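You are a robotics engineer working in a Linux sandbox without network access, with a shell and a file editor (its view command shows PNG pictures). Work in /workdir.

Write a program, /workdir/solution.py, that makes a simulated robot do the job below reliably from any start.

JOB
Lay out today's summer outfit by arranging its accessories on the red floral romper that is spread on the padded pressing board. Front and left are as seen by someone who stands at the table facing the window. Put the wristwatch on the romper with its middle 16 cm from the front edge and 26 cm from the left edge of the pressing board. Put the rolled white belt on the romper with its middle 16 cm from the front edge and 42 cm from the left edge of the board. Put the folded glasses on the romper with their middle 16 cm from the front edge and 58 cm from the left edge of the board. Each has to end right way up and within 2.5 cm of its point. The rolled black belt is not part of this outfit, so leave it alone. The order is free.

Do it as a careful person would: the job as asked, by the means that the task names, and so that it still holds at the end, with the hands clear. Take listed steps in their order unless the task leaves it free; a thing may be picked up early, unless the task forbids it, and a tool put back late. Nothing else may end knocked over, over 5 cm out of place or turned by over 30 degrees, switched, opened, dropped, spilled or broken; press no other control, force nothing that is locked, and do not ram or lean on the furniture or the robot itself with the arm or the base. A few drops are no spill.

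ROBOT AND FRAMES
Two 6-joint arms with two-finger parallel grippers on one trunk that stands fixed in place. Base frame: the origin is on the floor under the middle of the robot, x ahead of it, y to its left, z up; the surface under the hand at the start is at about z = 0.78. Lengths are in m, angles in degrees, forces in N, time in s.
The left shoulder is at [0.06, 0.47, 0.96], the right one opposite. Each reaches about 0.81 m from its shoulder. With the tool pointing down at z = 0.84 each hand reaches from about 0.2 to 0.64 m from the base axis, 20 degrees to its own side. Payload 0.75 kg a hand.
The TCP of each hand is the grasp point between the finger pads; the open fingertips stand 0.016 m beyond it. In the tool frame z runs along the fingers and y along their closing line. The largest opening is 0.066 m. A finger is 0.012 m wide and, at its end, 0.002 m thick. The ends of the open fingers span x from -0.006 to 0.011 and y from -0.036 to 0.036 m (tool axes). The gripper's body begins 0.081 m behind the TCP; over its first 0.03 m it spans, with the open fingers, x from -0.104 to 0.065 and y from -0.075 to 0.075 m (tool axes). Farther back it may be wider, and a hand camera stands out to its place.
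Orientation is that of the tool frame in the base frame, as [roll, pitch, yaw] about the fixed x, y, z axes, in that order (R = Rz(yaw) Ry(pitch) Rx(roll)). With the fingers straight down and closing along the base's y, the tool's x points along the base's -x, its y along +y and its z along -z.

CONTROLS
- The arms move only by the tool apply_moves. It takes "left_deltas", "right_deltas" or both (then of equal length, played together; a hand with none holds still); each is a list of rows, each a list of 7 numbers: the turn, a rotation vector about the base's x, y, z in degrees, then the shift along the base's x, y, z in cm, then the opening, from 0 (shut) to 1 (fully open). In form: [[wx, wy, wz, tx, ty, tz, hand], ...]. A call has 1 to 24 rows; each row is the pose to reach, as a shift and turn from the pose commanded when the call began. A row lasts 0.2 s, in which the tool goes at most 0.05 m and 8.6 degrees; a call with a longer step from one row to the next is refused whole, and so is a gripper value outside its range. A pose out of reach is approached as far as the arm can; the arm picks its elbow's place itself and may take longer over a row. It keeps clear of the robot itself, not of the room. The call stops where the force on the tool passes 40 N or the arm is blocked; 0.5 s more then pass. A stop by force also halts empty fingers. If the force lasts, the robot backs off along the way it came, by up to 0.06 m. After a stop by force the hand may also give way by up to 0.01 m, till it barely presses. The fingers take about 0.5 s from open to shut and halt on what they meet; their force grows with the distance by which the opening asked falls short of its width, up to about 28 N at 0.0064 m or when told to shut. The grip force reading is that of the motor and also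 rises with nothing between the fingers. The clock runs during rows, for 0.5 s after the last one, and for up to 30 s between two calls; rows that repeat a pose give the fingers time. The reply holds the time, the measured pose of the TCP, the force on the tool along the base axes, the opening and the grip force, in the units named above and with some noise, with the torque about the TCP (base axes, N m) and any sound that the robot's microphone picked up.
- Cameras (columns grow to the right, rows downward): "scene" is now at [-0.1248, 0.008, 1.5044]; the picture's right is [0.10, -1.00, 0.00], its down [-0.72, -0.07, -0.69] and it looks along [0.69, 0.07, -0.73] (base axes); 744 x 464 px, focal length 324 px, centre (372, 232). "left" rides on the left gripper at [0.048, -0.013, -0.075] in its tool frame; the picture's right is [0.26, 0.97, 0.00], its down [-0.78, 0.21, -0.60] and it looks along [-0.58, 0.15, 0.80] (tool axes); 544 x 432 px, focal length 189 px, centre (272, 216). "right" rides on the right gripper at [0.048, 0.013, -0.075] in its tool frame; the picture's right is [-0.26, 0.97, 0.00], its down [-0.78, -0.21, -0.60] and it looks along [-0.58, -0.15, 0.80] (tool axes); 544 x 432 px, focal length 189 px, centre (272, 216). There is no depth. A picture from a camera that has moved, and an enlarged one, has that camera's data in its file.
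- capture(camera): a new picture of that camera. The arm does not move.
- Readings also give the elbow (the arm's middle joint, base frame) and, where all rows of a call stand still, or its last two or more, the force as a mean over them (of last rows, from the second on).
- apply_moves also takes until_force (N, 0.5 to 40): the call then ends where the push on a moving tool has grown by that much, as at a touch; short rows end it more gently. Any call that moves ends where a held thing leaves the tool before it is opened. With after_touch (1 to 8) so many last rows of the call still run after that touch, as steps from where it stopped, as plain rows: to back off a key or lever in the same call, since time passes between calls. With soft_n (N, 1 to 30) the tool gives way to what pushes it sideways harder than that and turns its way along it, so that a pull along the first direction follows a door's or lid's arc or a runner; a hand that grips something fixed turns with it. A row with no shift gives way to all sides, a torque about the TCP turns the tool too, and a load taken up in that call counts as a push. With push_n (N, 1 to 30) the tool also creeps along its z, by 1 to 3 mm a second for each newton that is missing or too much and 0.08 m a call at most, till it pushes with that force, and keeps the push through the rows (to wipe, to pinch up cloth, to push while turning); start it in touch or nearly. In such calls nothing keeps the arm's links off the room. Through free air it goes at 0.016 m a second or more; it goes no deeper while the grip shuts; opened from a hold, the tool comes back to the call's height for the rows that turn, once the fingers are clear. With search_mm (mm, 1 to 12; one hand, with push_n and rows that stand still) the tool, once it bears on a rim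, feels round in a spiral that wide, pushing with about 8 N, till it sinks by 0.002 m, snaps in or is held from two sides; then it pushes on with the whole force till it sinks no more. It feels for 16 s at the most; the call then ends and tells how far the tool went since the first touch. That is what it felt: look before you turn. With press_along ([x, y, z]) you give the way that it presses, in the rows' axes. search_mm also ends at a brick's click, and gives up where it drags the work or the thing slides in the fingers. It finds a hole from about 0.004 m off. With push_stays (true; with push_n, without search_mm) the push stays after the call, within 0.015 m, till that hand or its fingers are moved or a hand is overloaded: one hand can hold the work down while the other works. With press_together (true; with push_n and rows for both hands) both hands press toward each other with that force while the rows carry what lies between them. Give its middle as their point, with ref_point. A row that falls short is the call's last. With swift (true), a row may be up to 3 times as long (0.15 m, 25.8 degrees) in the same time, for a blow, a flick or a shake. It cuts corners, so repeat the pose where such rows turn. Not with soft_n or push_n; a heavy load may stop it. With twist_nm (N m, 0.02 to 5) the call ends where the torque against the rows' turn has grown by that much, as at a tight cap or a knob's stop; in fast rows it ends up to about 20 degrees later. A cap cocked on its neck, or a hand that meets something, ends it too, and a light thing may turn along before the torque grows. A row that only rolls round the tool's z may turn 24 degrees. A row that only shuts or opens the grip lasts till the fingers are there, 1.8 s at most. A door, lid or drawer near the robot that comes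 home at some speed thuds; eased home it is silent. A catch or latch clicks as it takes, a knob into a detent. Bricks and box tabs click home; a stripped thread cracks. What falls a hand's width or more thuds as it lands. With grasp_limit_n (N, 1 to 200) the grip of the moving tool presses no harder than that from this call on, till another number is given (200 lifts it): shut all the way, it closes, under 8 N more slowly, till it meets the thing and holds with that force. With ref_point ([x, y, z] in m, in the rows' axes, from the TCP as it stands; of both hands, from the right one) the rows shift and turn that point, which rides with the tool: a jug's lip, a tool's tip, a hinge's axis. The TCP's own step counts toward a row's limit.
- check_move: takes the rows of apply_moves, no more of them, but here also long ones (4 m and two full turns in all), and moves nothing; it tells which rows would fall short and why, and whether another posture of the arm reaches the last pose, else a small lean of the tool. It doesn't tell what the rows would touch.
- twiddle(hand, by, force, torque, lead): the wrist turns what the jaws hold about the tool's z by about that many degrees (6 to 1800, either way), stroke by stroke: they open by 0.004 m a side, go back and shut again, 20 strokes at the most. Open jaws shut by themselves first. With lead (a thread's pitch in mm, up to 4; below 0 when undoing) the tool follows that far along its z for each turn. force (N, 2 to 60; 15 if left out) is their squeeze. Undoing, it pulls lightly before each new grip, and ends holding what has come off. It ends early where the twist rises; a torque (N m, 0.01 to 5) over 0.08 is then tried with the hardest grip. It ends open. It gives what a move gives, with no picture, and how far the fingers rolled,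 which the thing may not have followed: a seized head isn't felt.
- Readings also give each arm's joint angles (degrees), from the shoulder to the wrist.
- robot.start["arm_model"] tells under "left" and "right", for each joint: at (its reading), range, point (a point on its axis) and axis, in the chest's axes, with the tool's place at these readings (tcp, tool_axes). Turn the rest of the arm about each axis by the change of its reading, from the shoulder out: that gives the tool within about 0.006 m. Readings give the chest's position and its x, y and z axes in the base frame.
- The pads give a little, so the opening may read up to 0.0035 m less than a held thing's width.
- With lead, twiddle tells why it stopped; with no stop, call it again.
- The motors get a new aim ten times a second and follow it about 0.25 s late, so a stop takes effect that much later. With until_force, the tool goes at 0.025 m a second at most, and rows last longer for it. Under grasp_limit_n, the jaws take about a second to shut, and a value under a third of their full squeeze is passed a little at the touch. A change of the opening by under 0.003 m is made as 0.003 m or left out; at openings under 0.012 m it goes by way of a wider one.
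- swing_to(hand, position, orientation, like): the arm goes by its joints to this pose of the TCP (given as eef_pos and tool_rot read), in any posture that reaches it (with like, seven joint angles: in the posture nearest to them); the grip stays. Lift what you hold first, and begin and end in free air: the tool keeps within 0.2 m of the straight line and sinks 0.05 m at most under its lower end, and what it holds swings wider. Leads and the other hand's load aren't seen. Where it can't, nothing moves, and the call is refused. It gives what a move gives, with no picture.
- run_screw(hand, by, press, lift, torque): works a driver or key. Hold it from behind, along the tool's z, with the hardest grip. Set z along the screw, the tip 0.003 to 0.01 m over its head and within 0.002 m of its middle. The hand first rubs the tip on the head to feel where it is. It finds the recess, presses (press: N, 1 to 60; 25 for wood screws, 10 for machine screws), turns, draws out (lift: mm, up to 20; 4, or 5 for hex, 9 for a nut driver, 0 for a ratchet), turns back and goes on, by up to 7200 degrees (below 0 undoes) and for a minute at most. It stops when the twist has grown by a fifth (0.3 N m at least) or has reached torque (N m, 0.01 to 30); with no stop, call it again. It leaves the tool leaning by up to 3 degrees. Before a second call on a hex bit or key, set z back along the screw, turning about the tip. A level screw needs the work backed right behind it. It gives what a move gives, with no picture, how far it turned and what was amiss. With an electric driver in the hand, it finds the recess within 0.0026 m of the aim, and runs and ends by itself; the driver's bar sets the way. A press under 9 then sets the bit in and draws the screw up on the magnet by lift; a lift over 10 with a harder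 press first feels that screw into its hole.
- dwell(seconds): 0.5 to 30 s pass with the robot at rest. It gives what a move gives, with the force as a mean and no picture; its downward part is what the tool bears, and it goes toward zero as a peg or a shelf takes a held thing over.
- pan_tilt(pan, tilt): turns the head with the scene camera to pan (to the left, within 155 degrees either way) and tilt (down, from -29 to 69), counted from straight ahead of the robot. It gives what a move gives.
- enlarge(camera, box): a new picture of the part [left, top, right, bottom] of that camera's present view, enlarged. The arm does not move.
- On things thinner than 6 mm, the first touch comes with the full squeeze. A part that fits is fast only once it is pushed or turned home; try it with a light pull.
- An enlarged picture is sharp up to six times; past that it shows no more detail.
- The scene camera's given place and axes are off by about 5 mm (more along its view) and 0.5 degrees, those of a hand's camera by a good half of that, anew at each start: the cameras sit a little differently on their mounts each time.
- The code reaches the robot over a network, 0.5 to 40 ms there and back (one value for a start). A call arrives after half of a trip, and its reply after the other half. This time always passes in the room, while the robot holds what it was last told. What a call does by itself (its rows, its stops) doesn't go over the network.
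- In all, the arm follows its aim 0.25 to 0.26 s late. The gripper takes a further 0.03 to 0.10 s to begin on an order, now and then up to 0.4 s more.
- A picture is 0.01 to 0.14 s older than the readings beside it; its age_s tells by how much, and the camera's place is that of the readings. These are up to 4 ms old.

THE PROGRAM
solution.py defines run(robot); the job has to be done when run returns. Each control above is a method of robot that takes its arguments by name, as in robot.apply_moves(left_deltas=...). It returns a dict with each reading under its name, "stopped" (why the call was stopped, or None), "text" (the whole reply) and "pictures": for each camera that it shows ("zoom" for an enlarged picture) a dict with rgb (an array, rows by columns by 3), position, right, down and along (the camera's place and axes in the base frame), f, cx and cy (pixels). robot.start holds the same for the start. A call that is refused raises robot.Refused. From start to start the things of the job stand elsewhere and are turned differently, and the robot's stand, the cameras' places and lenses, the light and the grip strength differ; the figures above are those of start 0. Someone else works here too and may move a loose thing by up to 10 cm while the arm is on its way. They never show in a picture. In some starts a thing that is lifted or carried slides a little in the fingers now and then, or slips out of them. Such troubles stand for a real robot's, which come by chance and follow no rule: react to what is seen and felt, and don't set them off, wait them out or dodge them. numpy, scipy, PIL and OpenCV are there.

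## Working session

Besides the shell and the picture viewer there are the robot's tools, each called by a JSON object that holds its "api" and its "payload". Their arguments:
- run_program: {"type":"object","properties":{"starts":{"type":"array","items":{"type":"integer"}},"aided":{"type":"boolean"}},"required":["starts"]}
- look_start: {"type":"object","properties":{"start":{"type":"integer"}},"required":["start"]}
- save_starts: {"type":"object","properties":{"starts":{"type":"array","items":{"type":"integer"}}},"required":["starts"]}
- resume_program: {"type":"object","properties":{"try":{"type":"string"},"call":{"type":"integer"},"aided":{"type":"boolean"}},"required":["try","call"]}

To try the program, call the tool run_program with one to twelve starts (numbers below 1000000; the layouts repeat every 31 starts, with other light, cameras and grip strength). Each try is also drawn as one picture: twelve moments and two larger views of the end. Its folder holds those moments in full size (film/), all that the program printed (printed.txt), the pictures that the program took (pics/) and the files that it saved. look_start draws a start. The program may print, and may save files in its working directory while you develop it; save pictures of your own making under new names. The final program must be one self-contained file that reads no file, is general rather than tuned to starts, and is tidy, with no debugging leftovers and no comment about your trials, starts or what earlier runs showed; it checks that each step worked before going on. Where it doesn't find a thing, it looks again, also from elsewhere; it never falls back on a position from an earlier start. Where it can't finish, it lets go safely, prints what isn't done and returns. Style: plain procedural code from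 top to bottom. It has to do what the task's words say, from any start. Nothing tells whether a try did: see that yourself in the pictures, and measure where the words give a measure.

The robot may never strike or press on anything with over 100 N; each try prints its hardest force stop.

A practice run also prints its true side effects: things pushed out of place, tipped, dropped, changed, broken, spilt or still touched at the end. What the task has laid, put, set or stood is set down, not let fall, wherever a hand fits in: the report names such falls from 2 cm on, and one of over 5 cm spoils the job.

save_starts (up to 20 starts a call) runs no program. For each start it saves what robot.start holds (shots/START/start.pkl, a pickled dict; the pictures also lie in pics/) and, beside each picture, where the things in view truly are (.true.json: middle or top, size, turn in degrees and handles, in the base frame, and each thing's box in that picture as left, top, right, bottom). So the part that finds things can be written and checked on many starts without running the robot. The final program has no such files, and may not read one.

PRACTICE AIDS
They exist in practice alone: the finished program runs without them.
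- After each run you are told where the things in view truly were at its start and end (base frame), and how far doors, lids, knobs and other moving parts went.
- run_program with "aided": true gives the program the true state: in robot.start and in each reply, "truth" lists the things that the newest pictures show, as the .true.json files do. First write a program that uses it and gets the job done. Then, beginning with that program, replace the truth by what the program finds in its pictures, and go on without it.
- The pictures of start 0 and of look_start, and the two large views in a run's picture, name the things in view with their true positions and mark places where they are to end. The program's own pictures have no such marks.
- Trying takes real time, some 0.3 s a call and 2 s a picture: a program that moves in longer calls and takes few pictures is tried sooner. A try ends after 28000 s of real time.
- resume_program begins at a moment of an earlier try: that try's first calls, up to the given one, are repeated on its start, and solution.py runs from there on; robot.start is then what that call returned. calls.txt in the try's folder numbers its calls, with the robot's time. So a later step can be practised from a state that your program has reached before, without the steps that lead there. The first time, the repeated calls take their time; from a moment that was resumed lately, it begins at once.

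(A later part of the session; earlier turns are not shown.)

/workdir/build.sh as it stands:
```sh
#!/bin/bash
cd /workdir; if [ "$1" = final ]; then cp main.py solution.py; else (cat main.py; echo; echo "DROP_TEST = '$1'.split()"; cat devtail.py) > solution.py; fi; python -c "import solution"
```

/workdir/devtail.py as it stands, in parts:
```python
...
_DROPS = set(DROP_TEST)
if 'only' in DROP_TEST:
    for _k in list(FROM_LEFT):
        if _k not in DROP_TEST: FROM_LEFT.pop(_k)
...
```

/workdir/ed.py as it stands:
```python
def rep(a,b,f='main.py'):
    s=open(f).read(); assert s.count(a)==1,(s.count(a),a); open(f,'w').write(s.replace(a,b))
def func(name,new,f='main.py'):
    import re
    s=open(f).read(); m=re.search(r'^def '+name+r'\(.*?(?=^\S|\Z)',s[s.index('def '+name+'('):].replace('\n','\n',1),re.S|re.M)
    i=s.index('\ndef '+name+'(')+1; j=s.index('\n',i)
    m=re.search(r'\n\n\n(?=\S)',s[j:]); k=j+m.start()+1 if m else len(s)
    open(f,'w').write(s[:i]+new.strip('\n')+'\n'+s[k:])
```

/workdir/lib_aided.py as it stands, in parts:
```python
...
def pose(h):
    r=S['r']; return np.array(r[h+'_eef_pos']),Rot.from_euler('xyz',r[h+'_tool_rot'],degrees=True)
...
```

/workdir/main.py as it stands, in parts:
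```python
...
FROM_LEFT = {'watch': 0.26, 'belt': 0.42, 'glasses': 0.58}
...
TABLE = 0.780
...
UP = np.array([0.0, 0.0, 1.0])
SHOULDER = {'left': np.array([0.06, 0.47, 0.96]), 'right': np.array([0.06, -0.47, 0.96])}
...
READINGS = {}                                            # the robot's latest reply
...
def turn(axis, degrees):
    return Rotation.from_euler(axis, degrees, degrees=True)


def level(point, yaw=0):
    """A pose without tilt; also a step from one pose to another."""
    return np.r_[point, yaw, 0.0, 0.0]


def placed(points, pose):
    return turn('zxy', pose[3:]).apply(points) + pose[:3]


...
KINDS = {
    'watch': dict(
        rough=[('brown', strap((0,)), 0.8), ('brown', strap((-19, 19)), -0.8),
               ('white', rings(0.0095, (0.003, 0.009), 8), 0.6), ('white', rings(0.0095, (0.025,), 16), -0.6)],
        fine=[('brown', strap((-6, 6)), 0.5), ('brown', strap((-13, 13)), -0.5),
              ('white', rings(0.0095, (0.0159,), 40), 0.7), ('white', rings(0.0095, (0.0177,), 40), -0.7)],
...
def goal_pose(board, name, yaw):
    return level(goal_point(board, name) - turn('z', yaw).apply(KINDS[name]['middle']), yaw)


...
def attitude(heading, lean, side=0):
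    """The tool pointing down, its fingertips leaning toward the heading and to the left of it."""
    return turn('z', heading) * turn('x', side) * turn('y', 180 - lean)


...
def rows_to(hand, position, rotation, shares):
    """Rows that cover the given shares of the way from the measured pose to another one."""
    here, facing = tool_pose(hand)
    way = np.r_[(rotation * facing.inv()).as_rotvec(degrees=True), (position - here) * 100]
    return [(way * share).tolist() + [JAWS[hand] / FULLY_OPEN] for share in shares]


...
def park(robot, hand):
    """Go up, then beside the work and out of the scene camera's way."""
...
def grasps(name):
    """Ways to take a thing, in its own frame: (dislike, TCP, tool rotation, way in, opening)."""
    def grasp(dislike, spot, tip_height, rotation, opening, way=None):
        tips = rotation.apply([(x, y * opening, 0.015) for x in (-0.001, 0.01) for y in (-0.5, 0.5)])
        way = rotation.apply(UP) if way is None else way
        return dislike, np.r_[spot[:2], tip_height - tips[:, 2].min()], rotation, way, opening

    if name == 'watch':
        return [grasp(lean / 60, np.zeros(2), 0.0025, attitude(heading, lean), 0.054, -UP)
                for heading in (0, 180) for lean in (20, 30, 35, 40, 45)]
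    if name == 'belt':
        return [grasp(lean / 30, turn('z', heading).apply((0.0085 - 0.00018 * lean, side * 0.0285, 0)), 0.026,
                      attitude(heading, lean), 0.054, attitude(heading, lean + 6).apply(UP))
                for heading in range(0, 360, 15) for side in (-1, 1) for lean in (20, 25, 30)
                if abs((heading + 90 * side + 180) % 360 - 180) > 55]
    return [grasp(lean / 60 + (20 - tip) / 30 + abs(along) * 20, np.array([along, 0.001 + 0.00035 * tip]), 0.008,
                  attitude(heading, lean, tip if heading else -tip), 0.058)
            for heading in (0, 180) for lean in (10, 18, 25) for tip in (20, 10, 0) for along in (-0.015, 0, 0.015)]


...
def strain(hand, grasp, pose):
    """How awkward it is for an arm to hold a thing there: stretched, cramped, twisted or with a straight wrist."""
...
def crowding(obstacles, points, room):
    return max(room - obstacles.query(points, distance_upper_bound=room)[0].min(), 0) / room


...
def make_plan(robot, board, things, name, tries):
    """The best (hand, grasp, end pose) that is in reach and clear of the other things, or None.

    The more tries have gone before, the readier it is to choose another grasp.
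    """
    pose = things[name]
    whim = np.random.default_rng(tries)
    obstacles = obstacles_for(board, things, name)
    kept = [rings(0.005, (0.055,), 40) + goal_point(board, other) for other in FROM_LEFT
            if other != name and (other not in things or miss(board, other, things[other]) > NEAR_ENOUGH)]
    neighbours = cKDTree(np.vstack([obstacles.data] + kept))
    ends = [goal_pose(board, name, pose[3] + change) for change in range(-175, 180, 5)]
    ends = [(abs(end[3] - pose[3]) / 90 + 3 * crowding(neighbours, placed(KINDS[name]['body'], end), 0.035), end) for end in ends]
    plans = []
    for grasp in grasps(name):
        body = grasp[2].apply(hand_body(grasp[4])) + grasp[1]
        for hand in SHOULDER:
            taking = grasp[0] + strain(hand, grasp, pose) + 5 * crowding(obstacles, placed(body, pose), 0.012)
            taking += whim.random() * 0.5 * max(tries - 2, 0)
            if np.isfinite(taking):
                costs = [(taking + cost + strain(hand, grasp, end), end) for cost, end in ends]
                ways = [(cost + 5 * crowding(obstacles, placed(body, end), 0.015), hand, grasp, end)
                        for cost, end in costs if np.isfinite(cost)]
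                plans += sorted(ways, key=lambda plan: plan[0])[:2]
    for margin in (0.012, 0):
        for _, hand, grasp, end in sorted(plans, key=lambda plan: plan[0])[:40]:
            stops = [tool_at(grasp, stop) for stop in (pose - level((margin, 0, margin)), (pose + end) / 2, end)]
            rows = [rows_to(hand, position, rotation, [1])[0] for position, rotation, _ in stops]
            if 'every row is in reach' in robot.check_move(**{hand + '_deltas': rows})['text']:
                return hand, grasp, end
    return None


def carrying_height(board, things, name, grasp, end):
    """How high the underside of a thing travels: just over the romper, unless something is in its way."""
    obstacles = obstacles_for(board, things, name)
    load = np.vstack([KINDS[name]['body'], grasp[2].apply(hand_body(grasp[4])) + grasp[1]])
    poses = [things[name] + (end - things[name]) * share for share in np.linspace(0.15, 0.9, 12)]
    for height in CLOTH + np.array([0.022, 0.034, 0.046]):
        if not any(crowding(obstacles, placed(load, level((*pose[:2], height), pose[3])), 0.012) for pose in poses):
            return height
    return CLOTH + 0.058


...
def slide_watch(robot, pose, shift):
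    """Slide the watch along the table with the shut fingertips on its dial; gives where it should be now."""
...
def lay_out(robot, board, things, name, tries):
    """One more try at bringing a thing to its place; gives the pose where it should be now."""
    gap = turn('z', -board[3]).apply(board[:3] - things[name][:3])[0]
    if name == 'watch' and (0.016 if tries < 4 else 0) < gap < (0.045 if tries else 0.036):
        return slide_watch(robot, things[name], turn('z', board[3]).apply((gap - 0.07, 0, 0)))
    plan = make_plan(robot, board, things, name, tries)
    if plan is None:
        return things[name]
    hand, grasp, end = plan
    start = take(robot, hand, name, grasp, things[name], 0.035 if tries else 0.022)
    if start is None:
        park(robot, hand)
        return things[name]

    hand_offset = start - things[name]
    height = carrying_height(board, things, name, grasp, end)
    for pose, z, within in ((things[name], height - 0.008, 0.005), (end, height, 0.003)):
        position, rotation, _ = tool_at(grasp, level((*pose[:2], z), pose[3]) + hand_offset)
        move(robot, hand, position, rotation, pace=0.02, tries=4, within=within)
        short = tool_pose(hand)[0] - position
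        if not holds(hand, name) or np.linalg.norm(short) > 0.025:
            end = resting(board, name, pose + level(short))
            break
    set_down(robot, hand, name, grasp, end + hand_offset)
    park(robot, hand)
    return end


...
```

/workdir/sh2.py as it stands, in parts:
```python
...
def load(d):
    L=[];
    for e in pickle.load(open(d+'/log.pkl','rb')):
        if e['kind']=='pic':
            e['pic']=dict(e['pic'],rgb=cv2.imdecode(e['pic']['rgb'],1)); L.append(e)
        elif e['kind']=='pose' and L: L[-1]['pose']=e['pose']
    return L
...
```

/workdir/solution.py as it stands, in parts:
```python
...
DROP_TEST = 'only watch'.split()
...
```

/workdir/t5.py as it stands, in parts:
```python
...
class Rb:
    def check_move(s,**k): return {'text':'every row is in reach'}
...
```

{"api": "run_program", "payload": {"starts": [2,38,39,40,41,42], "aided": true}}

```text
start 2: the program ran to its end; ended at 89 s after 87 calls; force stops 0; side effects: none; picture: runs/013_start2/film.png
truly, at the start (base frame, m): white belt middle [0.352, -0.151, 0.799], turned 0.0 degrees; red floral romper middle [0.765, -0.074, 0.793], its own corners [[0.477, -0.44, 0.793], [1.052, -0.439, 0.793], [1.005, 0.283, 0.793], [0.526, 0.283, 0.793]], 100% lying open; folded glasses middle [0.357, -0.242, 0.801], turned 0.0 degrees; wristwatch middle [0.365, 0.278, 0.785], turned 90.0 degrees; rolled belt middle [0.35, -0.4, 0.799], turned 0.0 degrees; padded pressing board middle [0.765, -0.07, 0.786], turned 0.0 degrees
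truly, at the end (base frame, m): white belt middle [0.352, -0.151, 0.799], turned 0.0 degrees; red floral romper middle [0.765, -0.074, 0.793], its own corners [[0.477, -0.44, 0.793], [1.052, -0.439, 0.793], [1.004, 0.282, 0.793], [0.526, 0.283, 0.793]], 100% lying open; folded glasses middle [0.357, -0.242, 0.801], turned 0.0 degrees; wristwatch middle [0.632, 0.097, 0.799], turned 128.0 degrees; rolled belt middle [0.35, -0.4, 0.799], turned 0.0 degrees; left hasp middle [0.444, -0.79, 0.873], turned to 100.0 degrees (shut 0.0, open 100.0)
truly, parts that move: left hasp turns from 0 (shut) to 100 (open) degrees: 100 at the start, 100 to 100 on the way, 100 at the end; left table drawer slides from 0 (shut) to 340 (open) mm: 0 at the start, 0 to 0 on the way, 0 at the end
takes 2 failed 0 ['survey: scene watch miss 7 [4. 6.] missing []']

start 38: the program ran to its end; ended at 88 s after 89 calls; force stops 0; side effects: none; picture: runs/013_start38/film.png
truly, at the start (base frame, m): white belt middle [0.355, -0.14, 0.799], turned 0.0 degrees; red floral romper middle [0.765, -0.124, 0.793], its own corners [[0.477, -0.49, 0.793], [1.052, -0.489, 0.793], [1.005, 0.233, 0.793], [0.526, 0.233, 0.793]], 100% lying open; folded glasses middle [0.297, -0.321, 0.801], turned 0.0 degrees; wristwatch middle [0.375, 0.199, 0.785], turned 90.0 degrees; rolled belt middle [0.35, -0.45, 0.799], turned 0.0 degrees
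truly, at the end (base frame, m): white belt middle [0.355, -0.14, 0.799], turned 0.0 degrees; red floral romper middle [0.765, -0.124, 0.793], its own corners [[0.477, -0.49, 0.793], [1.052, -0.489, 0.793], [1.005, 0.233, 0.793], [0.526, 0.233, 0.793]], 100% lying open; folded glasses middle [0.297, -0.321, 0.801], turned 0.0 degrees; wristwatch middle [0.627, 0.035, 0.799], turned 131.0 degrees; rolled belt middle [0.35, -0.45, 0.799], turned 0.0 degrees; left hasp middle [0.444, -0.84, 0.873], turned to 100.0 degrees (shut 0.0, open 100.0); left table drawer middle [0.43, 0.65, 0.664], slid to 0.0 (shut 0.0, open 0.34)
truly, parts that move: left hasp turns from 0 (shut) to 100 (open) degrees: 100 at the start, 100 to 100 on the way, 100 at the end; left table drawer slides from 0 (shut) to 340 (open) mm: 0 at the start, 0 to 0 on the way, 0 at the end
takes 2 failed 0 ['survey: scene watch miss 3 [-2. -2.] missing []']

start 39: the program ran to its end; ended at 88 s after 85 calls; force stops 0; side effects: none; picture: runs/013_start39/film.png
truly, at the start (base frame, m): white belt middle [0.353, -0.171, 0.799], turned 0.0 degrees; red floral romper middle [0.765, -0.074, 0.793], its own corners [[0.477, -0.44, 0.793], [1.052, -0.439, 0.793], [1.005, 0.283, 0.793], [0.526, 0.283, 0.793]], 100% lying open; folded glasses middle [0.314, -0.283, 0.801], turned 0.0 degrees; wristwatch middle [0.339, 0.205, 0.785], turned 90.0 degrees; rolled belt middle [0.35, -0.4, 0.799], turned 0.0 degrees
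truly, at the end (base frame, m): white belt middle [0.353, -0.171, 0.799], turned 0.0 degrees; red floral romper middle [0.765, -0.074, 0.793], its own corners [[0.477, -0.439, 0.793], [1.052, -0.439, 0.793], [1.005, 0.283, 0.793], [0.526, 0.283, 0.793]], 100% lying open; folded glasses middle [0.314, -0.283, 0.801], turned 0.0 degrees; wristwatch middle [0.633, 0.081, 0.799], turned 126.0 degrees; rolled belt middle [0.35, -0.4, 0.799], turned 0.0 degrees; left hasp middle [0.444, -0.79, 0.873], turned to 100.0 degrees (shut 0.0, open 100.0)
truly, parts that move: left table drawer slides from 0 (shut) to 340 (open) mm: 0 at the start, 0 to 0 on the way, 0 at the end; left hasp turns from 0 (shut) to 100 (open) degrees: 100 at the start, 100 to 100 on the way, 100 at the end
takes 2 failed 0 ['survey: scene watch miss 9 [ 5. -7.] missing []']

start 40: the program ran to its end; ended at 84 s after 186 calls; force stops 0; side effects: none; picture: runs/013_start40/film.png
truly, at the start (base frame, m): white belt middle [0.302, -0.082, 0.799], turned 0.0 degrees; red floral romper middle [0.765, -0.074, 0.793], its own corners [[0.477, -0.44, 0.793], [1.052, -0.439, 0.793], [1.005, 0.283, 0.793], [0.526, 0.283, 0.793]], 100% lying open; folded glasses middle [0.36, -0.219, 0.801], turned 0.0 degrees; wristwatch middle [0.281, 0.151, 0.785], turned 90.0 degrees; rolled belt middle [0.35, -0.4, 0.799], turned 0.0 degrees; iron middle [0.73, -0.585, 0.862], turned 0.0 degrees; silicone iron rest middle [0.73, -0.585, 0.783], turned 0.0 degrees
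truly, at the end (base frame, m): white belt middle [0.302, -0.082, 0.799], turned 0.0 degrees; red floral romper middle [0.765, -0.074, 0.793], its own corners [[0.477, -0.44, 0.793], [1.052, -0.439, 0.793], [1.005, 0.283, 0.793], [0.526, 0.283, 0.793]], 100% lying open; folded glasses middle [0.36, -0.219, 0.801], turned 0.0 degrees; wristwatch middle [0.231, 0.124, 0.785], turned 90.0 degrees; rolled belt middle [0.35, -0.4, 0.799], turned 0.0 degrees; left hasp middle [0.444, -0.79, 0.873], turned to 100.0 degrees (shut 0.0, open 100.0)
truly, parts that move: left hasp turns from 0 (shut) to 100 (open) degrees: 100 at the start, 100 to 100 on the way, 100 at the end; left table drawer slides from 0 (shut) to 340 (open) mm: 0 at the start, 0 to 0 on the way, 0 at the end
Not done: watch 39.7 cm off the point.
takes 1 failed 1 ['survey: scene watch miss 397 [-395.   31.] missing []']

start 41: the program ran to its end; ended at 152 s after 145 calls; force stops 0; side effects: none; picture: runs/013_start41/film.png
truly, at the start (base frame, m): white belt middle [0.385, -0.044, 0.799], turned 0.0 degrees; red floral romper middle [0.765, -0.074, 0.793], its own corners [[0.477, -0.44, 0.793], [1.052, -0.439, 0.793], [1.005, 0.283, 0.793], [0.526, 0.283, 0.793]], 100% lying open; folded glasses middle [0.347, -0.32, 0.801], turned 0.0 degrees; wristwatch middle [0.394, 0.247, 0.785], turned 90.0 degrees; rolled belt middle [0.35, -0.4, 0.799], turned 0.0 degrees
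truly, at the end (base frame, m): white belt middle [0.385, -0.044, 0.799], turned 0.0 degrees; red floral romper middle [0.765, -0.074, 0.793], its own corners [[0.477, -0.438, 0.793], [1.052, -0.439, 0.793], [1.005, 0.283, 0.793], [0.526, 0.281, 0.793]], 100% lying open; folded glasses middle [0.347, -0.32, 0.801], turned 0.0 degrees; wristwatch middle [0.624, 0.092, 0.799], turned 137.0 degrees; rolled belt middle [0.35, -0.4, 0.799], turned 0.0 degrees; left hasp middle [0.444, -0.79, 0.873], turned to 100.0 degrees (shut 0.0, open 100.0)
truly, parts that move: left hasp turns from 0 (shut) to 100 (open) degrees: 100 at the start, 100 to 100 on the way, 100 at the end; left table drawer slides from 0 (shut) to 340 (open) mm: 0 at the start, 0 to 0 on the way, 0 at the end
takes 3 failed 0 ['survey: scene watch miss 5 [-3.  3.] missing []']

start 42: the program ran to its end; ended at 127 s after 131 calls; force stops 0; side effects: none; picture: runs/013_start42/film.png
truly, at the start (base frame, m): white belt middle [0.325, -0.079, 0.799], turned 0.0 degrees; red floral romper middle [0.765, -0.074, 0.793], its own corners [[0.477, -0.44, 0.793], [1.052, -0.439, 0.793], [1.005, 0.283, 0.793], [0.526, 0.283, 0.793]], 100% lying open; folded glasses middle [0.375, -0.262, 0.801], turned 0.0 degrees; wristwatch middle [0.428, 0.256, 0.785], turned 90.0 degrees; rolled belt middle [0.35, -0.4, 0.799], turned 0.0 degrees
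truly, at the end (base frame, m): white belt middle [0.325, -0.079, 0.799], turned 0.0 degrees; red floral romper middle [0.765, -0.074, 0.793], its own corners [[0.476, -0.436, 0.793], [1.052, -0.44, 0.793], [1.005, 0.283, 0.793], [0.526, 0.282, 0.793]], 100% lying open; folded glasses middle [0.375, -0.262, 0.801], turned 0.0 degrees; wristwatch middle [0.625, 0.095, 0.799], turned 121.0 degrees; rolled belt middle [0.35, -0.4, 0.799], turned 0.0 degrees; left hasp middle [0.444, -0.79, 0.873], turned to 100.0 degrees (shut 0.0, open 100.0)
truly, parts that move: left hasp turns from 0 (shut) to 100 (open) degrees: 100 at the start, 100 to 100 on the way, 100 at the end; left table drawer slides from 0 (shut) to 340 (open) mm: 0 at the start, 0 to 0 on the way, 0 at the end
takes 2 failed 0 ['survey: scene watch miss 7 [-4.  5.] missing []']
```

```bash
cd /workdir && for s in 2 38 39 40 41 42; do echo == $s; grep "^survey\|^DROP\|^slide\|^take\|left the tool\|^make_plan" runs/013_start$s/log.txt | cut -c1-170|head -12; done; grep "check" runs/013_start40/log.txt | cut -c1-220 | head -5
```

```text
== 2
survey: scene watch miss 322 [-263.  187.] missing []
make_plan: watch left point [0.     0.     0.0202] z [-0.7071  0.     -0.7071] az -90 turn 40 strain 0.00 0.16 clear 46 49
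take: ok width 0.0385 off [-1.2 -0.   2.1]
DROP watch at 0.503
survey: scene watch miss 186 [-150.  109.] missing []
make_plan: watch left point [0.     0.     0.0202] z [-0.7071  0.     -0.7071] az -71 turn 20 strain 0.00 0.12 clear 16 50
take: ok width 0.0387 off [-1.7  0.3  0.2]
survey: scene watch miss 7 [4. 6.] missing []
== 38
survey: scene watch miss 299 [-252.  161.] missing []
make_plan: watch left point [0.     0.     0.0202] z [-0.7071  0.     -0.7071] az -90 turn 45 strain 0.00 0.69 clear 26 48
take: ok width 0.0386 off [-1.   0.9  2.4]
DROP watch at 0.485
survey: scene watch miss 199 [-168.  107.] missing []
make_plan: watch left point [0.     0.     0.0202] z [-0.7071  0.     -0.7071] az -87 turn 25 strain 0.35 0.75 clear 17 49
take: ok width 0.0387 off [-1.9 -3.1 -1.9]
survey: scene watch miss 3 [-2. -2.] missing []
== 39
survey: scene watch miss 311 [-288.  117.] missing []
make_plan: watch left point [0.     0.     0.0202] z [-0.7071  0.     -0.7071] az -90 turn 35 strain 0.00 0.08 clear 56 52
take: ok width 0.0384 off [2.7 1.8 1.9]
DROP watch at 0.491
survey: scene watch miss 182 [-169.   67.] missing []
make_plan: watch left point [0.     0.     0.0202] z [-0.7071  0.     -0.7071] az -77 turn 10 strain 0.63 0.11 clear 14 52
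take: ok width 0.0384 off [-2.  -1.8 -0.4]
survey: scene watch miss 9 [ 5. -7.] missing []
== 40
survey: scene watch miss 351 [-346.   58.] missing []
make_plan: watch left point [0.     0.     0.0204] z [-0.6428  0.     -0.766 ] az -90 turn 30 strain 0.00 0.01 clear 116 61
take: FAILED
survey: scene watch miss 397 [-395.   31.] missing []
make_plan: NONE
survey: scene watch miss 397 [-396.   31.] missing []
make_plan: NONE
survey: scene watch miss 397 [-395.   31.] missing []
make_plan: NONE
survey: scene watch miss 397 [-396.   31.] missing []
make_plan: NONE
survey: scene watch miss 397 [-396.   31.] missing []
== 41
survey: scene watch miss 281 [-233.  158.] missing []
make_plan: watch left point [0.     0.     0.0202] z [-0.7071  0.     -0.7071] az -91 turn 35 strain 0.00 0.14 clear 20 52
take: ok width 0.0386 off [-1.6 -0.   1.3]
    #27 t29 l cmd [-1.6 -0.  29.3] got [-3.9  0.7 18.2] at [0.3855, 0.2472, 0.8137] F[-2.4, -0.8, 1.9] o 0.0 j6 47.9 stopped in row 2 (left hand): the held thing left the
survey: scene watch miss 282 [-235.  156.] missing []
make_plan: watch left point [0.     0.     0.0202] z [-0.7071  0.     -0.7071] az -89 turn 35 strain 0.00 0.08 clear 20 51
take: ok width 0.0387 off [-1.3  1.6  1.6]
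DROP watch at 0.468
survey: scene watch miss 225 [-187.  124.] missing []
slide_watch: [ 0.3995  0.2078  0.78   92.4809  0.      0.    ]
survey: scene watch miss 261 [-227.  127.] missing []
make_plan: watch left point [0.     0.     0.0204] z [-0.6428  0.     -0.766 ] az -88 turn 45 strain 0.00 0.20 clear 26 55
== 42
survey: scene watch miss 260 [-200.  166.] missing []
make_plan: watch left point [0.     0.     0.0204] z [-0.6428  0.     -0.766 ] az -90 turn 45 strain 0.00 0.03 clear 3 55
take: ok width 0.0385 off [-2.1 -0.4  1.4]
DROP watch at 0.469
survey: scene watch miss 245 [-190.  154.] missing []
slide_watch: [ 0.3934  0.2407  0.78   92.8481  0.      0.    ]
survey: scene watch miss 279 [-230.  157.] missing []
make_plan: watch left point [0.     0.     0.0202] z [-0.7071  0.     -0.7071] az -87 turn 30 strain 0.00 0.00 clear 20 53
take: ok width 0.0385 off [-1.5 -2.   1.1]
survey: scene watch miss 7 [-4.  5.] missing []
    #15 check 'every row is in reach'
    #33 check "left hand would fall short: row 1, 2 (row 1: the arm would meet the robot's body; short by 0.07 m and 16.0 degrees; another posture of the arm reaches"
    #34 check "left hand would fall short: row 1, 2 (row 1: the arm would meet the robot's body; short by 0.07 m and 16.0 degrees; another posture of the arm reaches"
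    #35 check "left hand would fall short: row 1, 2 (row 1: the arm would meet the robot's body; short by 0.069 m and 15.0 degrees; another posture of the arm reache"
    #36 check "left hand would fall short: row 1, 2 (row 1: the arm would meet the robot's body; short by 0.069 m and 15.0 degrees; another posture of the arm reache"
```

View /workdir/runs/013_start40/film.png

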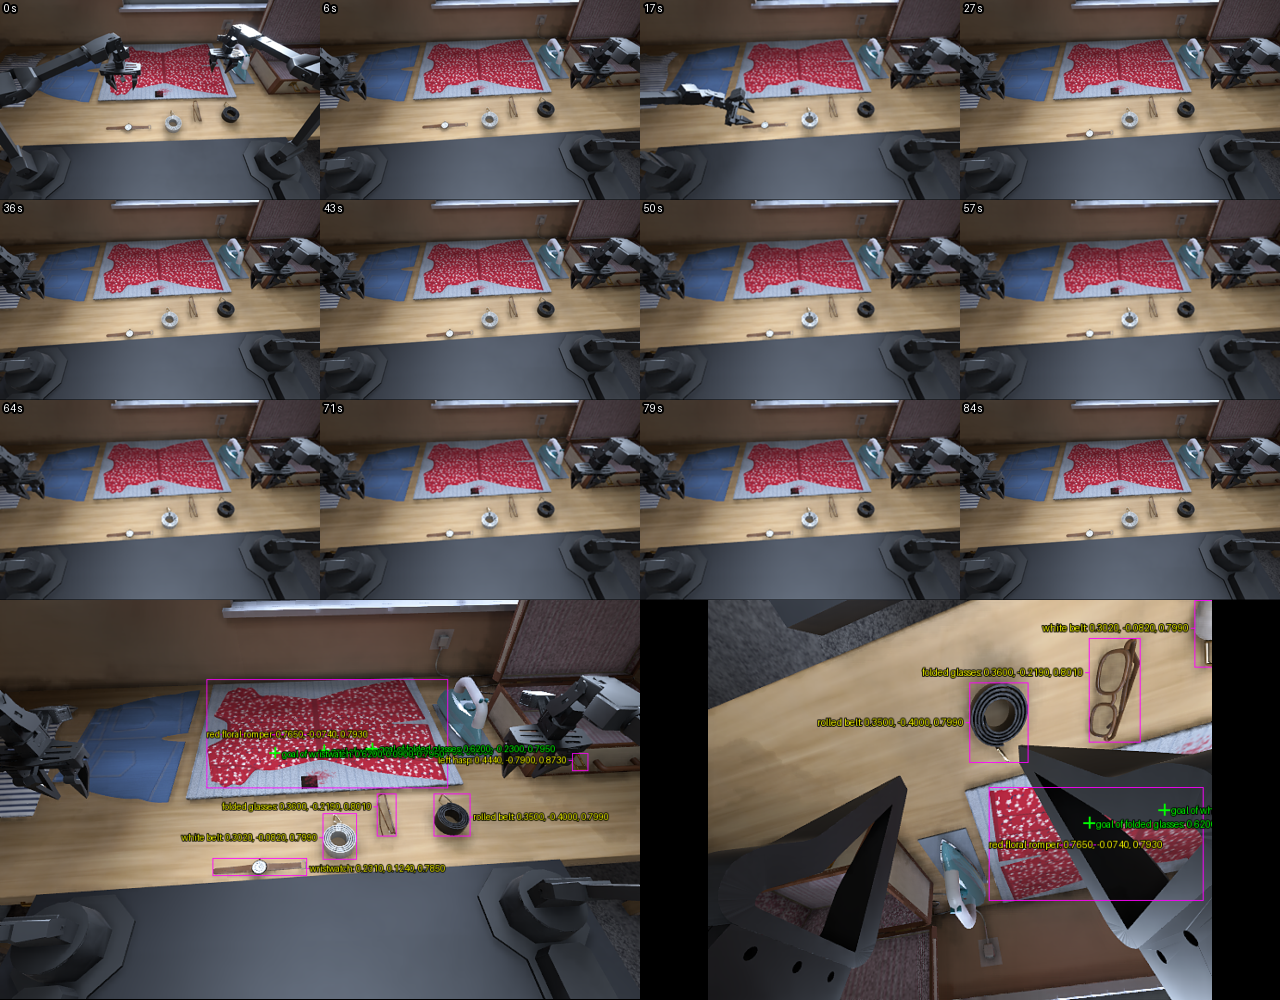

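```bash
cd /workdir && grep "check" runs/013_start40/log.txt | sed 's/.*check//' | cut -c1-110 | sort | uniq -c | sort -rn | head -8; (cat main.py; cat <<'E'

def run(robot):
    READINGS.update(robot.start)
    for hand in SHOULDER: park(robot, hand)
    out=[]
    for head in (-90,-60,-30,0,30):
      for lean in (0,15,30,42):
        line=f'head {head} lean {lean}: '
        for y in (0,.1,.2,.3,.4):
            R=attitude(head,lean); ok='--'; why=''
            for x in (.29,.27,.25,.23,.21):
                t=robot.check_move(left_deltas=rows_to('left',np.array([x,y,.80]),R,[1]))['text']
                if 'every row is in reach' in t: ok=f'{x*100:.0f}'
                else: why=t[t.index('(row'):][8:40]; break
            line+=f' y{y}:{ok} {"B" if "body" in why else why}'
        out.append(line)
    open('map.txt','w').write('\n'.join(out))
E
) > solution.py
```

```text
     14  "left hand would fall short: row 1 (row 1: the arm would meet the robot's body; short by 0.037 m and 8.0 degr
     12  "left hand would fall short: row 1, 2 (row 1: the arm would meet the robot's body; short by 0.069 m and 15.0 
     12  "left hand would fall short: row 1 (row 1: the arm would meet the robot's body; short by 0.045 m and 10.0 deg
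     12  "left hand would fall short: row 1 (row 1: the arm would meet the robot's body; short by 0.04 m and 9.0 degre
     10  "left hand would fall short: row 1, 2 (row 1: the arm would meet the robot's body; short by 0.072 m and 16.0 
      8  "left hand would fall short: row 1 (row 1: the arm would meet the robot's body; short by 0.068 m and 14.0 deg
      6  "left hand would fall short: row 1, 2 (row 1: the arm would meet the robot's body; short by 0.074 m and 16.0 
      6  "left hand would fall short: row 1, 2 (row 1: the arm would meet the robot's body; short by 0.071 m and 16.0 
```

{"api": "run_program", "payload": {"starts": [40], "aided": true}}

```text
start 40: the program ran to its end; ended at 5 s after 362 calls; force stops 0; side effects: none; picture: runs/014_start40/film.png
truly, at the start (base frame, m): white belt middle [0.302, -0.082, 0.799], turned 0.0 degrees; red floral romper middle [0.765, -0.074, 0.793], its own corners [[0.477, -0.44, 0.793], [1.052, -0.439, 0.793], [1.005, 0.283, 0.793], [0.526, 0.283, 0.793]], 100% lying open; folded glasses middle [0.36, -0.219, 0.801], turned 0.0 degrees; wristwatch middle [0.281, 0.151, 0.785], turned 90.0 degrees; rolled belt middle [0.35, -0.4, 0.799], turned 0.0 degrees; iron middle [0.73, -0.585, 0.862], turned 0.0 degrees; silicone iron rest middle [0.73, -0.585, 0.783], turned 0.0 degrees
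truly, at the end (base frame, m): white belt middle [0.302, -0.082, 0.799], turned 0.0 degrees; red floral romper middle [0.765, -0.074, 0.793], its own corners [[0.477, -0.44, 0.793], [1.052, -0.439, 0.793], [1.005, 0.283, 0.793], [0.526, 0.283, 0.793]], 100% lying open; folded glasses middle [0.36, -0.219, 0.801], turned 0.0 degrees; wristwatch middle [0.281, 0.151, 0.785], turned 90.0 degrees; rolled belt middle [0.35, -0.4, 0.799], turned 0.0 degrees; left hasp middle [0.444, -0.79, 0.873], turned to 100.0 degrees (shut 0.0, open 100.0); left table drawer middle [0.43, 0.7, 0.664], slid to 0.0 (shut 0.0, open 0.34)
truly, parts that move: left hasp turns from 0 (shut) to 100 (open) degrees: 100 at the start, 100 to 100 on the way, 100 at the end; left table drawer slides from 0 (shut) to 340 (open) mm: 0 at the start, 0 to 0 on the way, 0 at the end
```

```bash
cd /workdir && cat runs/014_start40/map.txt; echo; python - <<'E'
import pickle,glob,json,numpy as np
d=pickle.load(open('shots/0/start.pkl','rb')); print(d['arm_model']['left'])
for k in sorted(glob.glob('shots/*/'),key=lambda s:int(s.split('/')[1])):
    f=glob.glob(k+'**/*scene*.true.json',recursive=True)
    t=json.load(open(f[0])); t=t if isinstance(t,list) else t.get('things',t)
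    print(k,[(a['name'][:7],a['centre'][:2]) for a in t if a['name'] in('wristwatch','white belt','folded glasses','rolled belt')])
E
```

```text
head -90 lean 0:  y0:25 the arm would meet the robot's b y0.1:25 the arm would meet the robot's b y0.2:25 the arm would meet the robot's b y0.3:25 the arm would meet the robot's b y0.4:25 the arm would meet the robot's b
head -90 lean 15:  y0:25 the arm would meet the robot's b y0.1:25 the arm would meet the robot's b y0.2:25 the arm would meet the robot's b y0.3:25 the arm would meet the robot's b y0.4:25 the arm would meet the robot's b
head -90 lean 30:  y0:25 the arm would meet the robot's b y0.1:25 the arm would meet the robot's b y0.2:25 the arm would meet the robot's b y0.3:25 the arm would meet the robot's b y0.4:25 the arm would meet the robot's b
head -90 lean 42:  y0:25 the arm would meet the robot's b y0.1:25 the arm would meet the robot's b y0.2:25 the arm would meet the robot's b y0.3:25 the arm would meet the robot's b y0.4:25 the arm would meet the robot's b
head -60 lean 0:  y0:25 the arm would meet the robot's b y0.1:25 the arm would meet the robot's b y0.2:25 the arm would meet the robot's b y0.3:25 the arm would meet the robot's b y0.4:25 the arm would meet the robot's b
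head -60 lean 15:  y0:25 the arm would meet the robot's b y0.1:25 the arm would meet the robot's b y0.2:25 the arm would meet the robot's b y0.3:25 the arm would meet the robot's b y0.4:25 the arm would meet the robot's b
head -60 lean 30:  y0:27 the arm would meet the robot's b y0.1:27 the arm would meet the robot's b y0.2:27 the arm can't take that pose fro y0.3:27 the arm would meet the robot's b y0.4:27 the arm would meet the robot's b
head -60 lean 42:  y0:27 the arm would meet the robot's b y0.1:-- the arm can't take that pose fro y0.2:27 the arm would meet the robot's b y0.3:27 the arm would meet the robot's b y0.4:29 the arm would meet the robot's b
head -30 lean 0:  y0:23 the arm would meet the robot's b y0.1:23 the arm would meet the robot's b y0.2:23 the arm would meet the robot's b y0.3:23 the arm would meet the robot's b y0.4:23 the arm would meet the robot's b
head -30 lean 15:  y0:25 the arm would meet the robot's b y0.1:25 the arm would meet the robot's b y0.2:25 the arm would meet the robot's b y0.3:25 the arm would meet the robot's b y0.4:27 the arm would meet the robot's b
head -30 lean 30:  y0:27 the arm would meet the robot's b y0.1:27 the arm would meet the robot's b y0.2:27 the arm would meet the robot's b y0.3:-- the arm can't take that pose fro y0.4:-- the arm can't take that pose fro
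head -30 lean 42:  y0:29 the arm would meet the robot's b y0.1:29 the arm would meet the robot's b y0.2:29 the arm would meet the robot's b y0.3:-- the arm can't take that pose fro y0.4:-- joint 6 at its end (1 is at the 
head 0 lean 0:  y0:21  y0.1:21  y0.2:21  y0.3:21  y0.4:21 
head 0 lean 15:  y0:23 the arm would meet the robot's b y0.1:21  y0.2:21  y0.3:21  y0.4:25 the arm would meet the robot's b
head 0 lean 30:  y0:27 the arm would meet the robot's b y0.1:27 the arm would meet the robot's b y0.2:23 the arm would meet the robot's b y0.3:25 the arm would meet the robot's b y0.4:27 the arm would meet the robot's b
head 0 lean 42:  y0:29 the arm would meet the robot's b y0.1:29 the arm would meet the robot's b y0.2:29 the arm would meet the robot's b y0.3:29 the arm would meet the robot's b y0.4:-- joint 6 at its end (1 is at the 
head 30 lean 0:  y0:23 the arm would meet the robot's b y0.1:23 the arm would meet the robot's b y0.2:23 the arm would meet the robot's b y0.3:23 the arm would meet the robot's b y0.4:23 the arm would meet the robot's b
head 30 lean 15:  y0:25 the arm would meet the robot's b y0.1:25 the arm would meet the robot's b y0.2:25 the arm would meet the robot's b y0.3:25 the arm would meet the robot's b y0.4:25 the arm would meet the robot's b
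head 30 lean 30:  y0:27 the arm would meet the robot's b y0.1:27 the arm would meet the robot's b y0.2:27 the arm would meet the robot's b y0.3:27 the arm would meet the robot's b y0.4:27 the arm would meet the robot's b
head 30 lean 42:  y0:27 the arm would meet the robot's b y0.1:27 the arm would meet the robot's b y0.2:27 the arm would meet the robot's b y0.3:27 the arm would meet the robot's b y0.4:29 the arm would meet the robot's b
{'at': [53.39, 24.11, 0.01, 64.62, -0.02, 92.06, 53.29], 'range': [[-175.0, 175.0], [-104.0, 70.0], [0.0, 0.0], [2.0, 178.0], [-175.0, 175.0], [-105.0, 126.0], [-175.0, 175.0]], 'point': [[0.06, 0.47, -0.048], [0.06, 0.47, 0.0], [0.06, 0.47, 0.0], [0.1655, 0.328, 0.2495], [0.2847, 0.1675, 0.2539], [0.3444, 0.0872, 0.2561], [0.3435, 0.0884, 0.1514]], 'axis': [[0.0, 0.0, -1.0], [0.8027, 0.5963, 0.0], [0.0, 0.0, 0.0], [0.8027, 0.5963, 0.0], [-0.5962, 0.8025, -0.0221], [0.8027, 0.5963, 0.0003], [0.008, -0.0113, 0.9999]], 'slides': [False, False, False, False, False, False, False], 'tcp': [0.3428, 0.0895, 0.0564], 'tool_axes': [[-1.0, 0.001, 0.0072], [0.0011, 0.9999, 0.0113], [-0.0072, 0.0113, -0.9999]]}
shots/0/ [('white b', [0.361, -0.18]), ('folded ', [0.313, -0.315]), ('wristwa', [0.355, 0.116]), ('rolled ', [0.35, -0.4])]
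shots/1/ [('white b', [0.32, -0.152]), ('folded ', [0.362, -0.311]), ('wristwa', [0.306, 0.135]), ('rolled ', [0.35, -0.4])]
shots/2/ [('white b', [0.352, -0.151]), ('folded ', [0.357, -0.242]), ('wristwa', [0.365, 0.278]), ('rolled ', [0.35, -0.4])]
shots/3/ [('white b', [0.329, -0.135]), ('folded ', [0.352, -0.318]), ('wristwa', [0.327, 0.14]), ('rolled ', [0.35, -0.4])]
shots/4/ [('white b', [0.3, -0.131]), ('folded ', [0.374, -0.288]), ('wristwa', [0.324, 0.127]), ('rolled ', [0.35, -0.4])]
shots/5/ [('white b', [0.369, -0.204]), ('folded ', [0.355, -0.315]), ('wristwa', [0.363, 0.159]), ('rolled ', [0.35, -0.4])]
shots/6/ [('white b', [0.311, -0.137]), ('folded ', [0.35, -0.252]), ('wristwa', [0.426, 0.118]), ('rolled ', [0.35, -0.4])]
shots/7/ [('white b', [0.355, -0.14]), ('folded ', [0.297, -0.321]), ('wristwa', [0.375, 0.199]), ('rolled ', [0.35, -0.45])]
shots/8/ [('white b', [0.353, -0.171]), ('folded ', [0.314, -0.283]), ('wristwa', [0.339, 0.205]), ('rolled ', [0.35, -0.4])]
shots/9/ [('white b', [0.302, -0.082]), ('folded ', [0.36, -0.219]), ('wristwa', [0.281, 0.151]), ('rolled ', [0.35, -0.4])]
shots/10/ [('white b', [0.385, -0.044]), ('folded ', [0.347, -0.32]), ('wristwa', [0.394, 0.247]), ('rolled ', [0.35, -0.4])]
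shots/11/ [('white b', [0.325, -0.079]), ('folded ', [0.375, -0.262]), ('wristwa', [0.428, 0.256]), ('rolled ', [0.35, -0.4])]
shots/12/ [('white b', [0.351, -0.118]), ('folded ', [0.312, -0.232]), ('wristwa', [0.324, 0.105]), ('rolled ', [0.35, -0.4])]
shots/13/ [('white b', [0.322, -0.059]), ('folded ', [0.299, -0.319]), ('wristwa', [0.426, 0.17]), ('rolled ', [0.35, -0.4])]
shots/14/ [('white b', [0.354, -0.19]), ('folded ', [0.341, -0.271]), ('wristwa', [0.281, 0.13]), ('rolled ', [0.35, -0.4])]
shots/15/ [('white b', [0.348, -0.11]), ('folded ', [0.33, -0.234]), ('wristwa', [0.275, 0.186]), ('rolled ', [0.35, -0.4])]
shots/16/ [('white b', [0.368, -0.141]), ('folded ', [0.336, -0.321]), ('wristwa', [0.375, 0.071]), ('rolled ', [0.35, -0.45])]
shots/17/ [('white b', [0.367, -0.149]), ('folded ', [0.345, -0.307]), ('wristwa', [0.251, 0.134]), ('rolled ', [0.35, -0.4])]
shots/18/ [('white b', [0.377, -0.088]), ('folded ', [0.254, -0.2]), ('wristwa', [0.346, 0.162]), ('rolled ', [0.35, -0.4])]
shots/19/ [('white b', [0.365, -0.116]), ('folded ', [0.346, -0.216]), ('wristwa', [0.296, 0.158]), ('rolled ', [0.35, -0.4])]
shots/20/ [('white b', [0.341, -0.09]), ('folded ', [0.345, -0.306]), ('wristwa', [0.416, 0.225]), ('rolled ', [0.35, -0.4])]
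```

```bash
cd /workdir && python - <<'E'
from ed import *
rep("""    gap = turn('z', -board[3]).apply(board[:3] - things[name][:3])[0]
    if name == 'watch' and (0.016 if tries < 4 else 0) < gap < (0.045 if tries else 0.036):
        return slide_watch(robot, things[name], turn('z', board[3]).apply((gap - 0.07, 0, 0)))
""","""    if name == 'watch' and (ahead := shift_for_room(board, things[name], tries)):
        return slide_watch(robot, things[name], np.array([ahead, 0, 0]))
""")
rep("""def carrying_height(""",'''def shift_for_room(board, pose, tries):
    """How far ahead the watch has to slide if the board or the robot's body leaves no room to grip it."""
    gap = turn('z', -board[3]).apply(board[:3] - pose[:3])[0]
    if (0.016 if tries < 4 else 0) < gap < (0.045 if tries else 0.036):
        return gap - 0.07
    return 0.33 - pose[0] if pose[0] < (0.28 if tries else 0.268) else 0


def carrying_height(''')
rep("""    ends = [goal_pose(board, name, pose[3] + change) for change in range(-175, 180, 5)]
    ends = [(abs(end[3] - pose[3]) / 90 + 3 * crowding(neighbours, placed(KINDS[name]['body'], end), 0.035), end) for end in ends]
""","""    ends = [(0, goal_pose(board, name, pose[3] + change)) for change in range(-175, 180, 5)]
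    halfway = np.array([board[0] - 0.1, pose[1], TABLE])
    if np.linalg.norm(halfway - pose[:3]) > 0.04:
        ends += [(4, level(halfway, pose[3] + change)) for change in range(-30, 31, 15)]
    ends = [(cost + abs(end[3] - pose[3]) / 90 + 3 * crowding(neighbours, placed(KINDS[name]['body'], end), 0.035), end)
            for cost, end in ends]
""")
rep("""    The more tries have gone before, the readier it is to choose another grasp.
""","""    Where no grasp serves for the whole way, the end is a halfway place on the table.  The more
    tries have gone before, the readier it is to choose another grasp.
""")
rep("sorted(plans, key=lambda plan: plan[0])[:40]:","sorted(plans, key=lambda plan: plan[0])[:80]:")
E
cat > t5.py <<'E'
from main import *
import time
np.set_printoptions(precision=3,suppress=True)
class Rb:
    def check_move(s,**k): return {'text':'every row is in reach'}
READINGS.update({h+'_eef_pos':[.3,0,1] for h in SHOULDER}); READINGS.update({h+'_tool_rot':[180,0,180] for h in SHOULDER})
for bx,by in((.465,-.07),(.465,-.12),(.465,-.17),(.465,-.02),(.465,.03),(.48,-.06),(.48,-.13),(.515,-.07),(.415,-.07)):
  board=level([bx,by,.78]); print('board',bx,by); d=np.array([bx-.465,by+.07,0])
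  th={'watch':level([.33,.13,.78]+d,90),'belt':level([.32,-.15,.78]+d),'glasses':level([.33,-.31,.78]+d),'black belt':level([.33,-.4,.78]+d)}
  for n in FROM_LEFT:
    t=time.time(); r=make_plan(Rb(),board,th,n,0)
    if r is None: print('  ',n,None); continue
    h,g,e=r; z=g[2].apply(UP)
    print('  ',n,h,g[1],'lean',round(np.degrees(np.arccos(-z[2]))),'head',round(np.degrees(np.arctan2(z[1],z[0]))),'turn',e[3]-th[n][3],round(strain(h,g,th[n]),2),round(strain(h,g,e),2),'HALFWAY' if e[2]<.79 else '',round(time.time()-t,1)); th[n]=e
E
python t5.py
```

```text
board 0.465 -0.07
   watch left [0.   0.   0.02] lean 40 head 180 turn 45.0 0.0 0.01  0.0
   belt right [ 0.003 -0.029  0.044] lean 30 head 0 turn 15.0 0.0 0.63  0.3
   glasses right [0.    0.008 0.035] lean 32 head -36 turn 10.0 0.0 0.02  0.2
board 0.465 -0.12
   watch left [0.   0.   0.02] lean 45 head 180 turn 40.0 0.0 0.54  0.0
   belt right [ 0.003 -0.029  0.044] lean 30 head 0 turn 0.0 0.0 0.0  0.4
   glasses right [0.    0.008 0.034] lean 27 head -46 turn 10.0 0.0 0.0  0.2
board 0.465 -0.17
   watch right [0.   0.   0.02] lean 45 head 0 turn -45.0 0.25 0.99  0.0
   belt right [-0.003 -0.029  0.044] lean 20 head -15 turn 10.0 0.0 0.05  0.4
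   glasses right [0.    0.008 0.034] lean 27 head -46 turn 0.0 0.0 0.0  0.2
board 0.465 -0.02
   watch left [0.    0.    0.021] lean 35 head 180 turn 40.0 0.0 0.0  0.0
   belt right [ 0.005 -0.029  0.044] lean 20 head 0 turn 30.0 0.0 0.0 HALFWAY 0.4
   glasses right [0.    0.008 0.035] lean 32 head -36 turn 30.0 0.0 0.0  0.2
board 0.465 0.03
   watch left [0.   0.   0.02] lean 30 head 180 turn 40.0 0.0 0.0  0.0
   belt right [ 0.005 -0.029  0.044] lean 20 head 0 turn 30.0 0.0 0.0 HALFWAY 0.4
   glasses right [0.    0.008 0.035] lean 32 head -36 turn 55.0 0.0 0.03  0.1
board 0.48 -0.06
   watch left [0.   0.   0.02] lean 45 head 180 turn 40.0 0.0 0.09  0.0
   belt right [-0.004 -0.028  0.044] lean 30 head -15 turn 35.0 0.0 1.11  0.3
   glasses right [0.    0.008 0.035] lean 32 head -36 turn 25.0 0.0 0.0  0.2
board 0.48 -0.13
   watch left [0.   0.   0.02] lean 45 head 180 turn 45.0 0.0 1.0  0.0
   belt right [ 0.003 -0.029  0.044] lean 30 head 0 turn 10.0 0.0 0.03  0.3
   glasses right [0.    0.008 0.035] lean 32 head -36 turn 0.0 0.0 0.04  0.2
board 0.515 -0.07
   watch left [0.   0.   0.02] lean 45 head 180 turn 50.0 0.0 0.85  0.0
   belt right [ 0.005 -0.029  0.044] lean 20 head 0 turn 30.0 0.0 0.0 HALFWAY 0.3
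   glasses right [0.    0.008 0.035] lean 32 head -36 turn 45.0 0.0 0.06  0.1
board 0.415 -0.07
   watch left [0.    0.    0.021] lean 35 head 180 turn 40.0 0.47 0.0  0.0
   belt right [ 0.011 -0.026  0.044] lean 25 head 15 turn 0.0 0.0 0.01  0.4
   glasses right [0.    0.008 0.034] lean 27 head -46 turn 0.0 0.0 0.0  0.2
```

```bash
cd /workdir && python - <<'E'
from ed import *
rep("""        return [grasp(lean / 30, turn('z', heading).apply((0.0085 - 0.00018 * lean, side * 0.0285, 0)), 0.026,
                      attitude(heading, lean), 0.054, attitude(heading, lean + 6).apply(UP))
                for heading in range(0, 360, 15) for side in (-1, 1) for lean in (20, 25, 30)
                if abs((heading + 90 * side + 180) % 360 - 180) > 55]
""","""        return [grasp(dislike, turn('z', heading).apply((0.0085 - 0.00018 * lean, side * 0.0285, 0)), tip_height,
                      attitude(heading, lean), 0.054, attitude(heading, lean + 6).apply(UP))
                for heading in range(0, 360, 15) for side in (-1, 1) if abs((heading + 90 * side + 180) % 360 - 180) > 55
                for dislike, lean, tip_height in ((0, 20, 0.026), (0.15, 25, 0.026), (0.3, 30, 0.026),
                                                  (0.8, 35, 0.027), (1.5, 40, 0.0285))]
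""")
rep("""if 'only' in DROP_TEST:
""","""if 'steep' in DROP_TEST:
    _gr = grasps
    def grasps(name): return _gr(name)[4::5] if name == 'belt' else _gr(name)
    FROM_LEFT.pop('glasses')
if 'only' in DROP_TEST:
""",'devtail.py')
E
python t5.py | grep "board\|belt"; ./build.sh steep
```

```text
board 0.465 -0.07
   belt right [ 0.003 -0.029  0.044] lean 30 head 0 turn 15.0 0.0 0.63  0.6
board 0.465 -0.12
   belt right [ 0.003 -0.029  0.044] lean 30 head 0 turn 0.0 0.0 0.0  0.6
board 0.465 -0.17
   belt right [-0.004 -0.029  0.044] lean 25 head -15 turn 0.0 0.0 0.0  0.6
board 0.465 -0.02
   belt right [ 0.01  -0.027  0.045] lean 35 head 15 turn 10.0 0.0 1.08  0.7
board 0.465 0.03
   belt left [0.016 0.024 0.045] lean 35 head -30 turn 0.0 0.0 0.94  0.8
board 0.48 -0.06
   belt right [ 0.002 -0.029  0.045] lean 35 head 0 turn 15.0 0.0 0.71  0.6
board 0.48 -0.13
   belt right [ 0.003 -0.029  0.044] lean 30 head 0 turn 10.0 0.0 0.03  0.6
board 0.515 -0.07
   belt right [ 0.001 -0.029  0.046] lean 40 head 0 turn 15.0 0.0 0.95  0.5
board 0.415 -0.07
   belt right [ 0.011 -0.026  0.044] lean 25 head 15 turn 0.0 0.0 0.01  0.7
```

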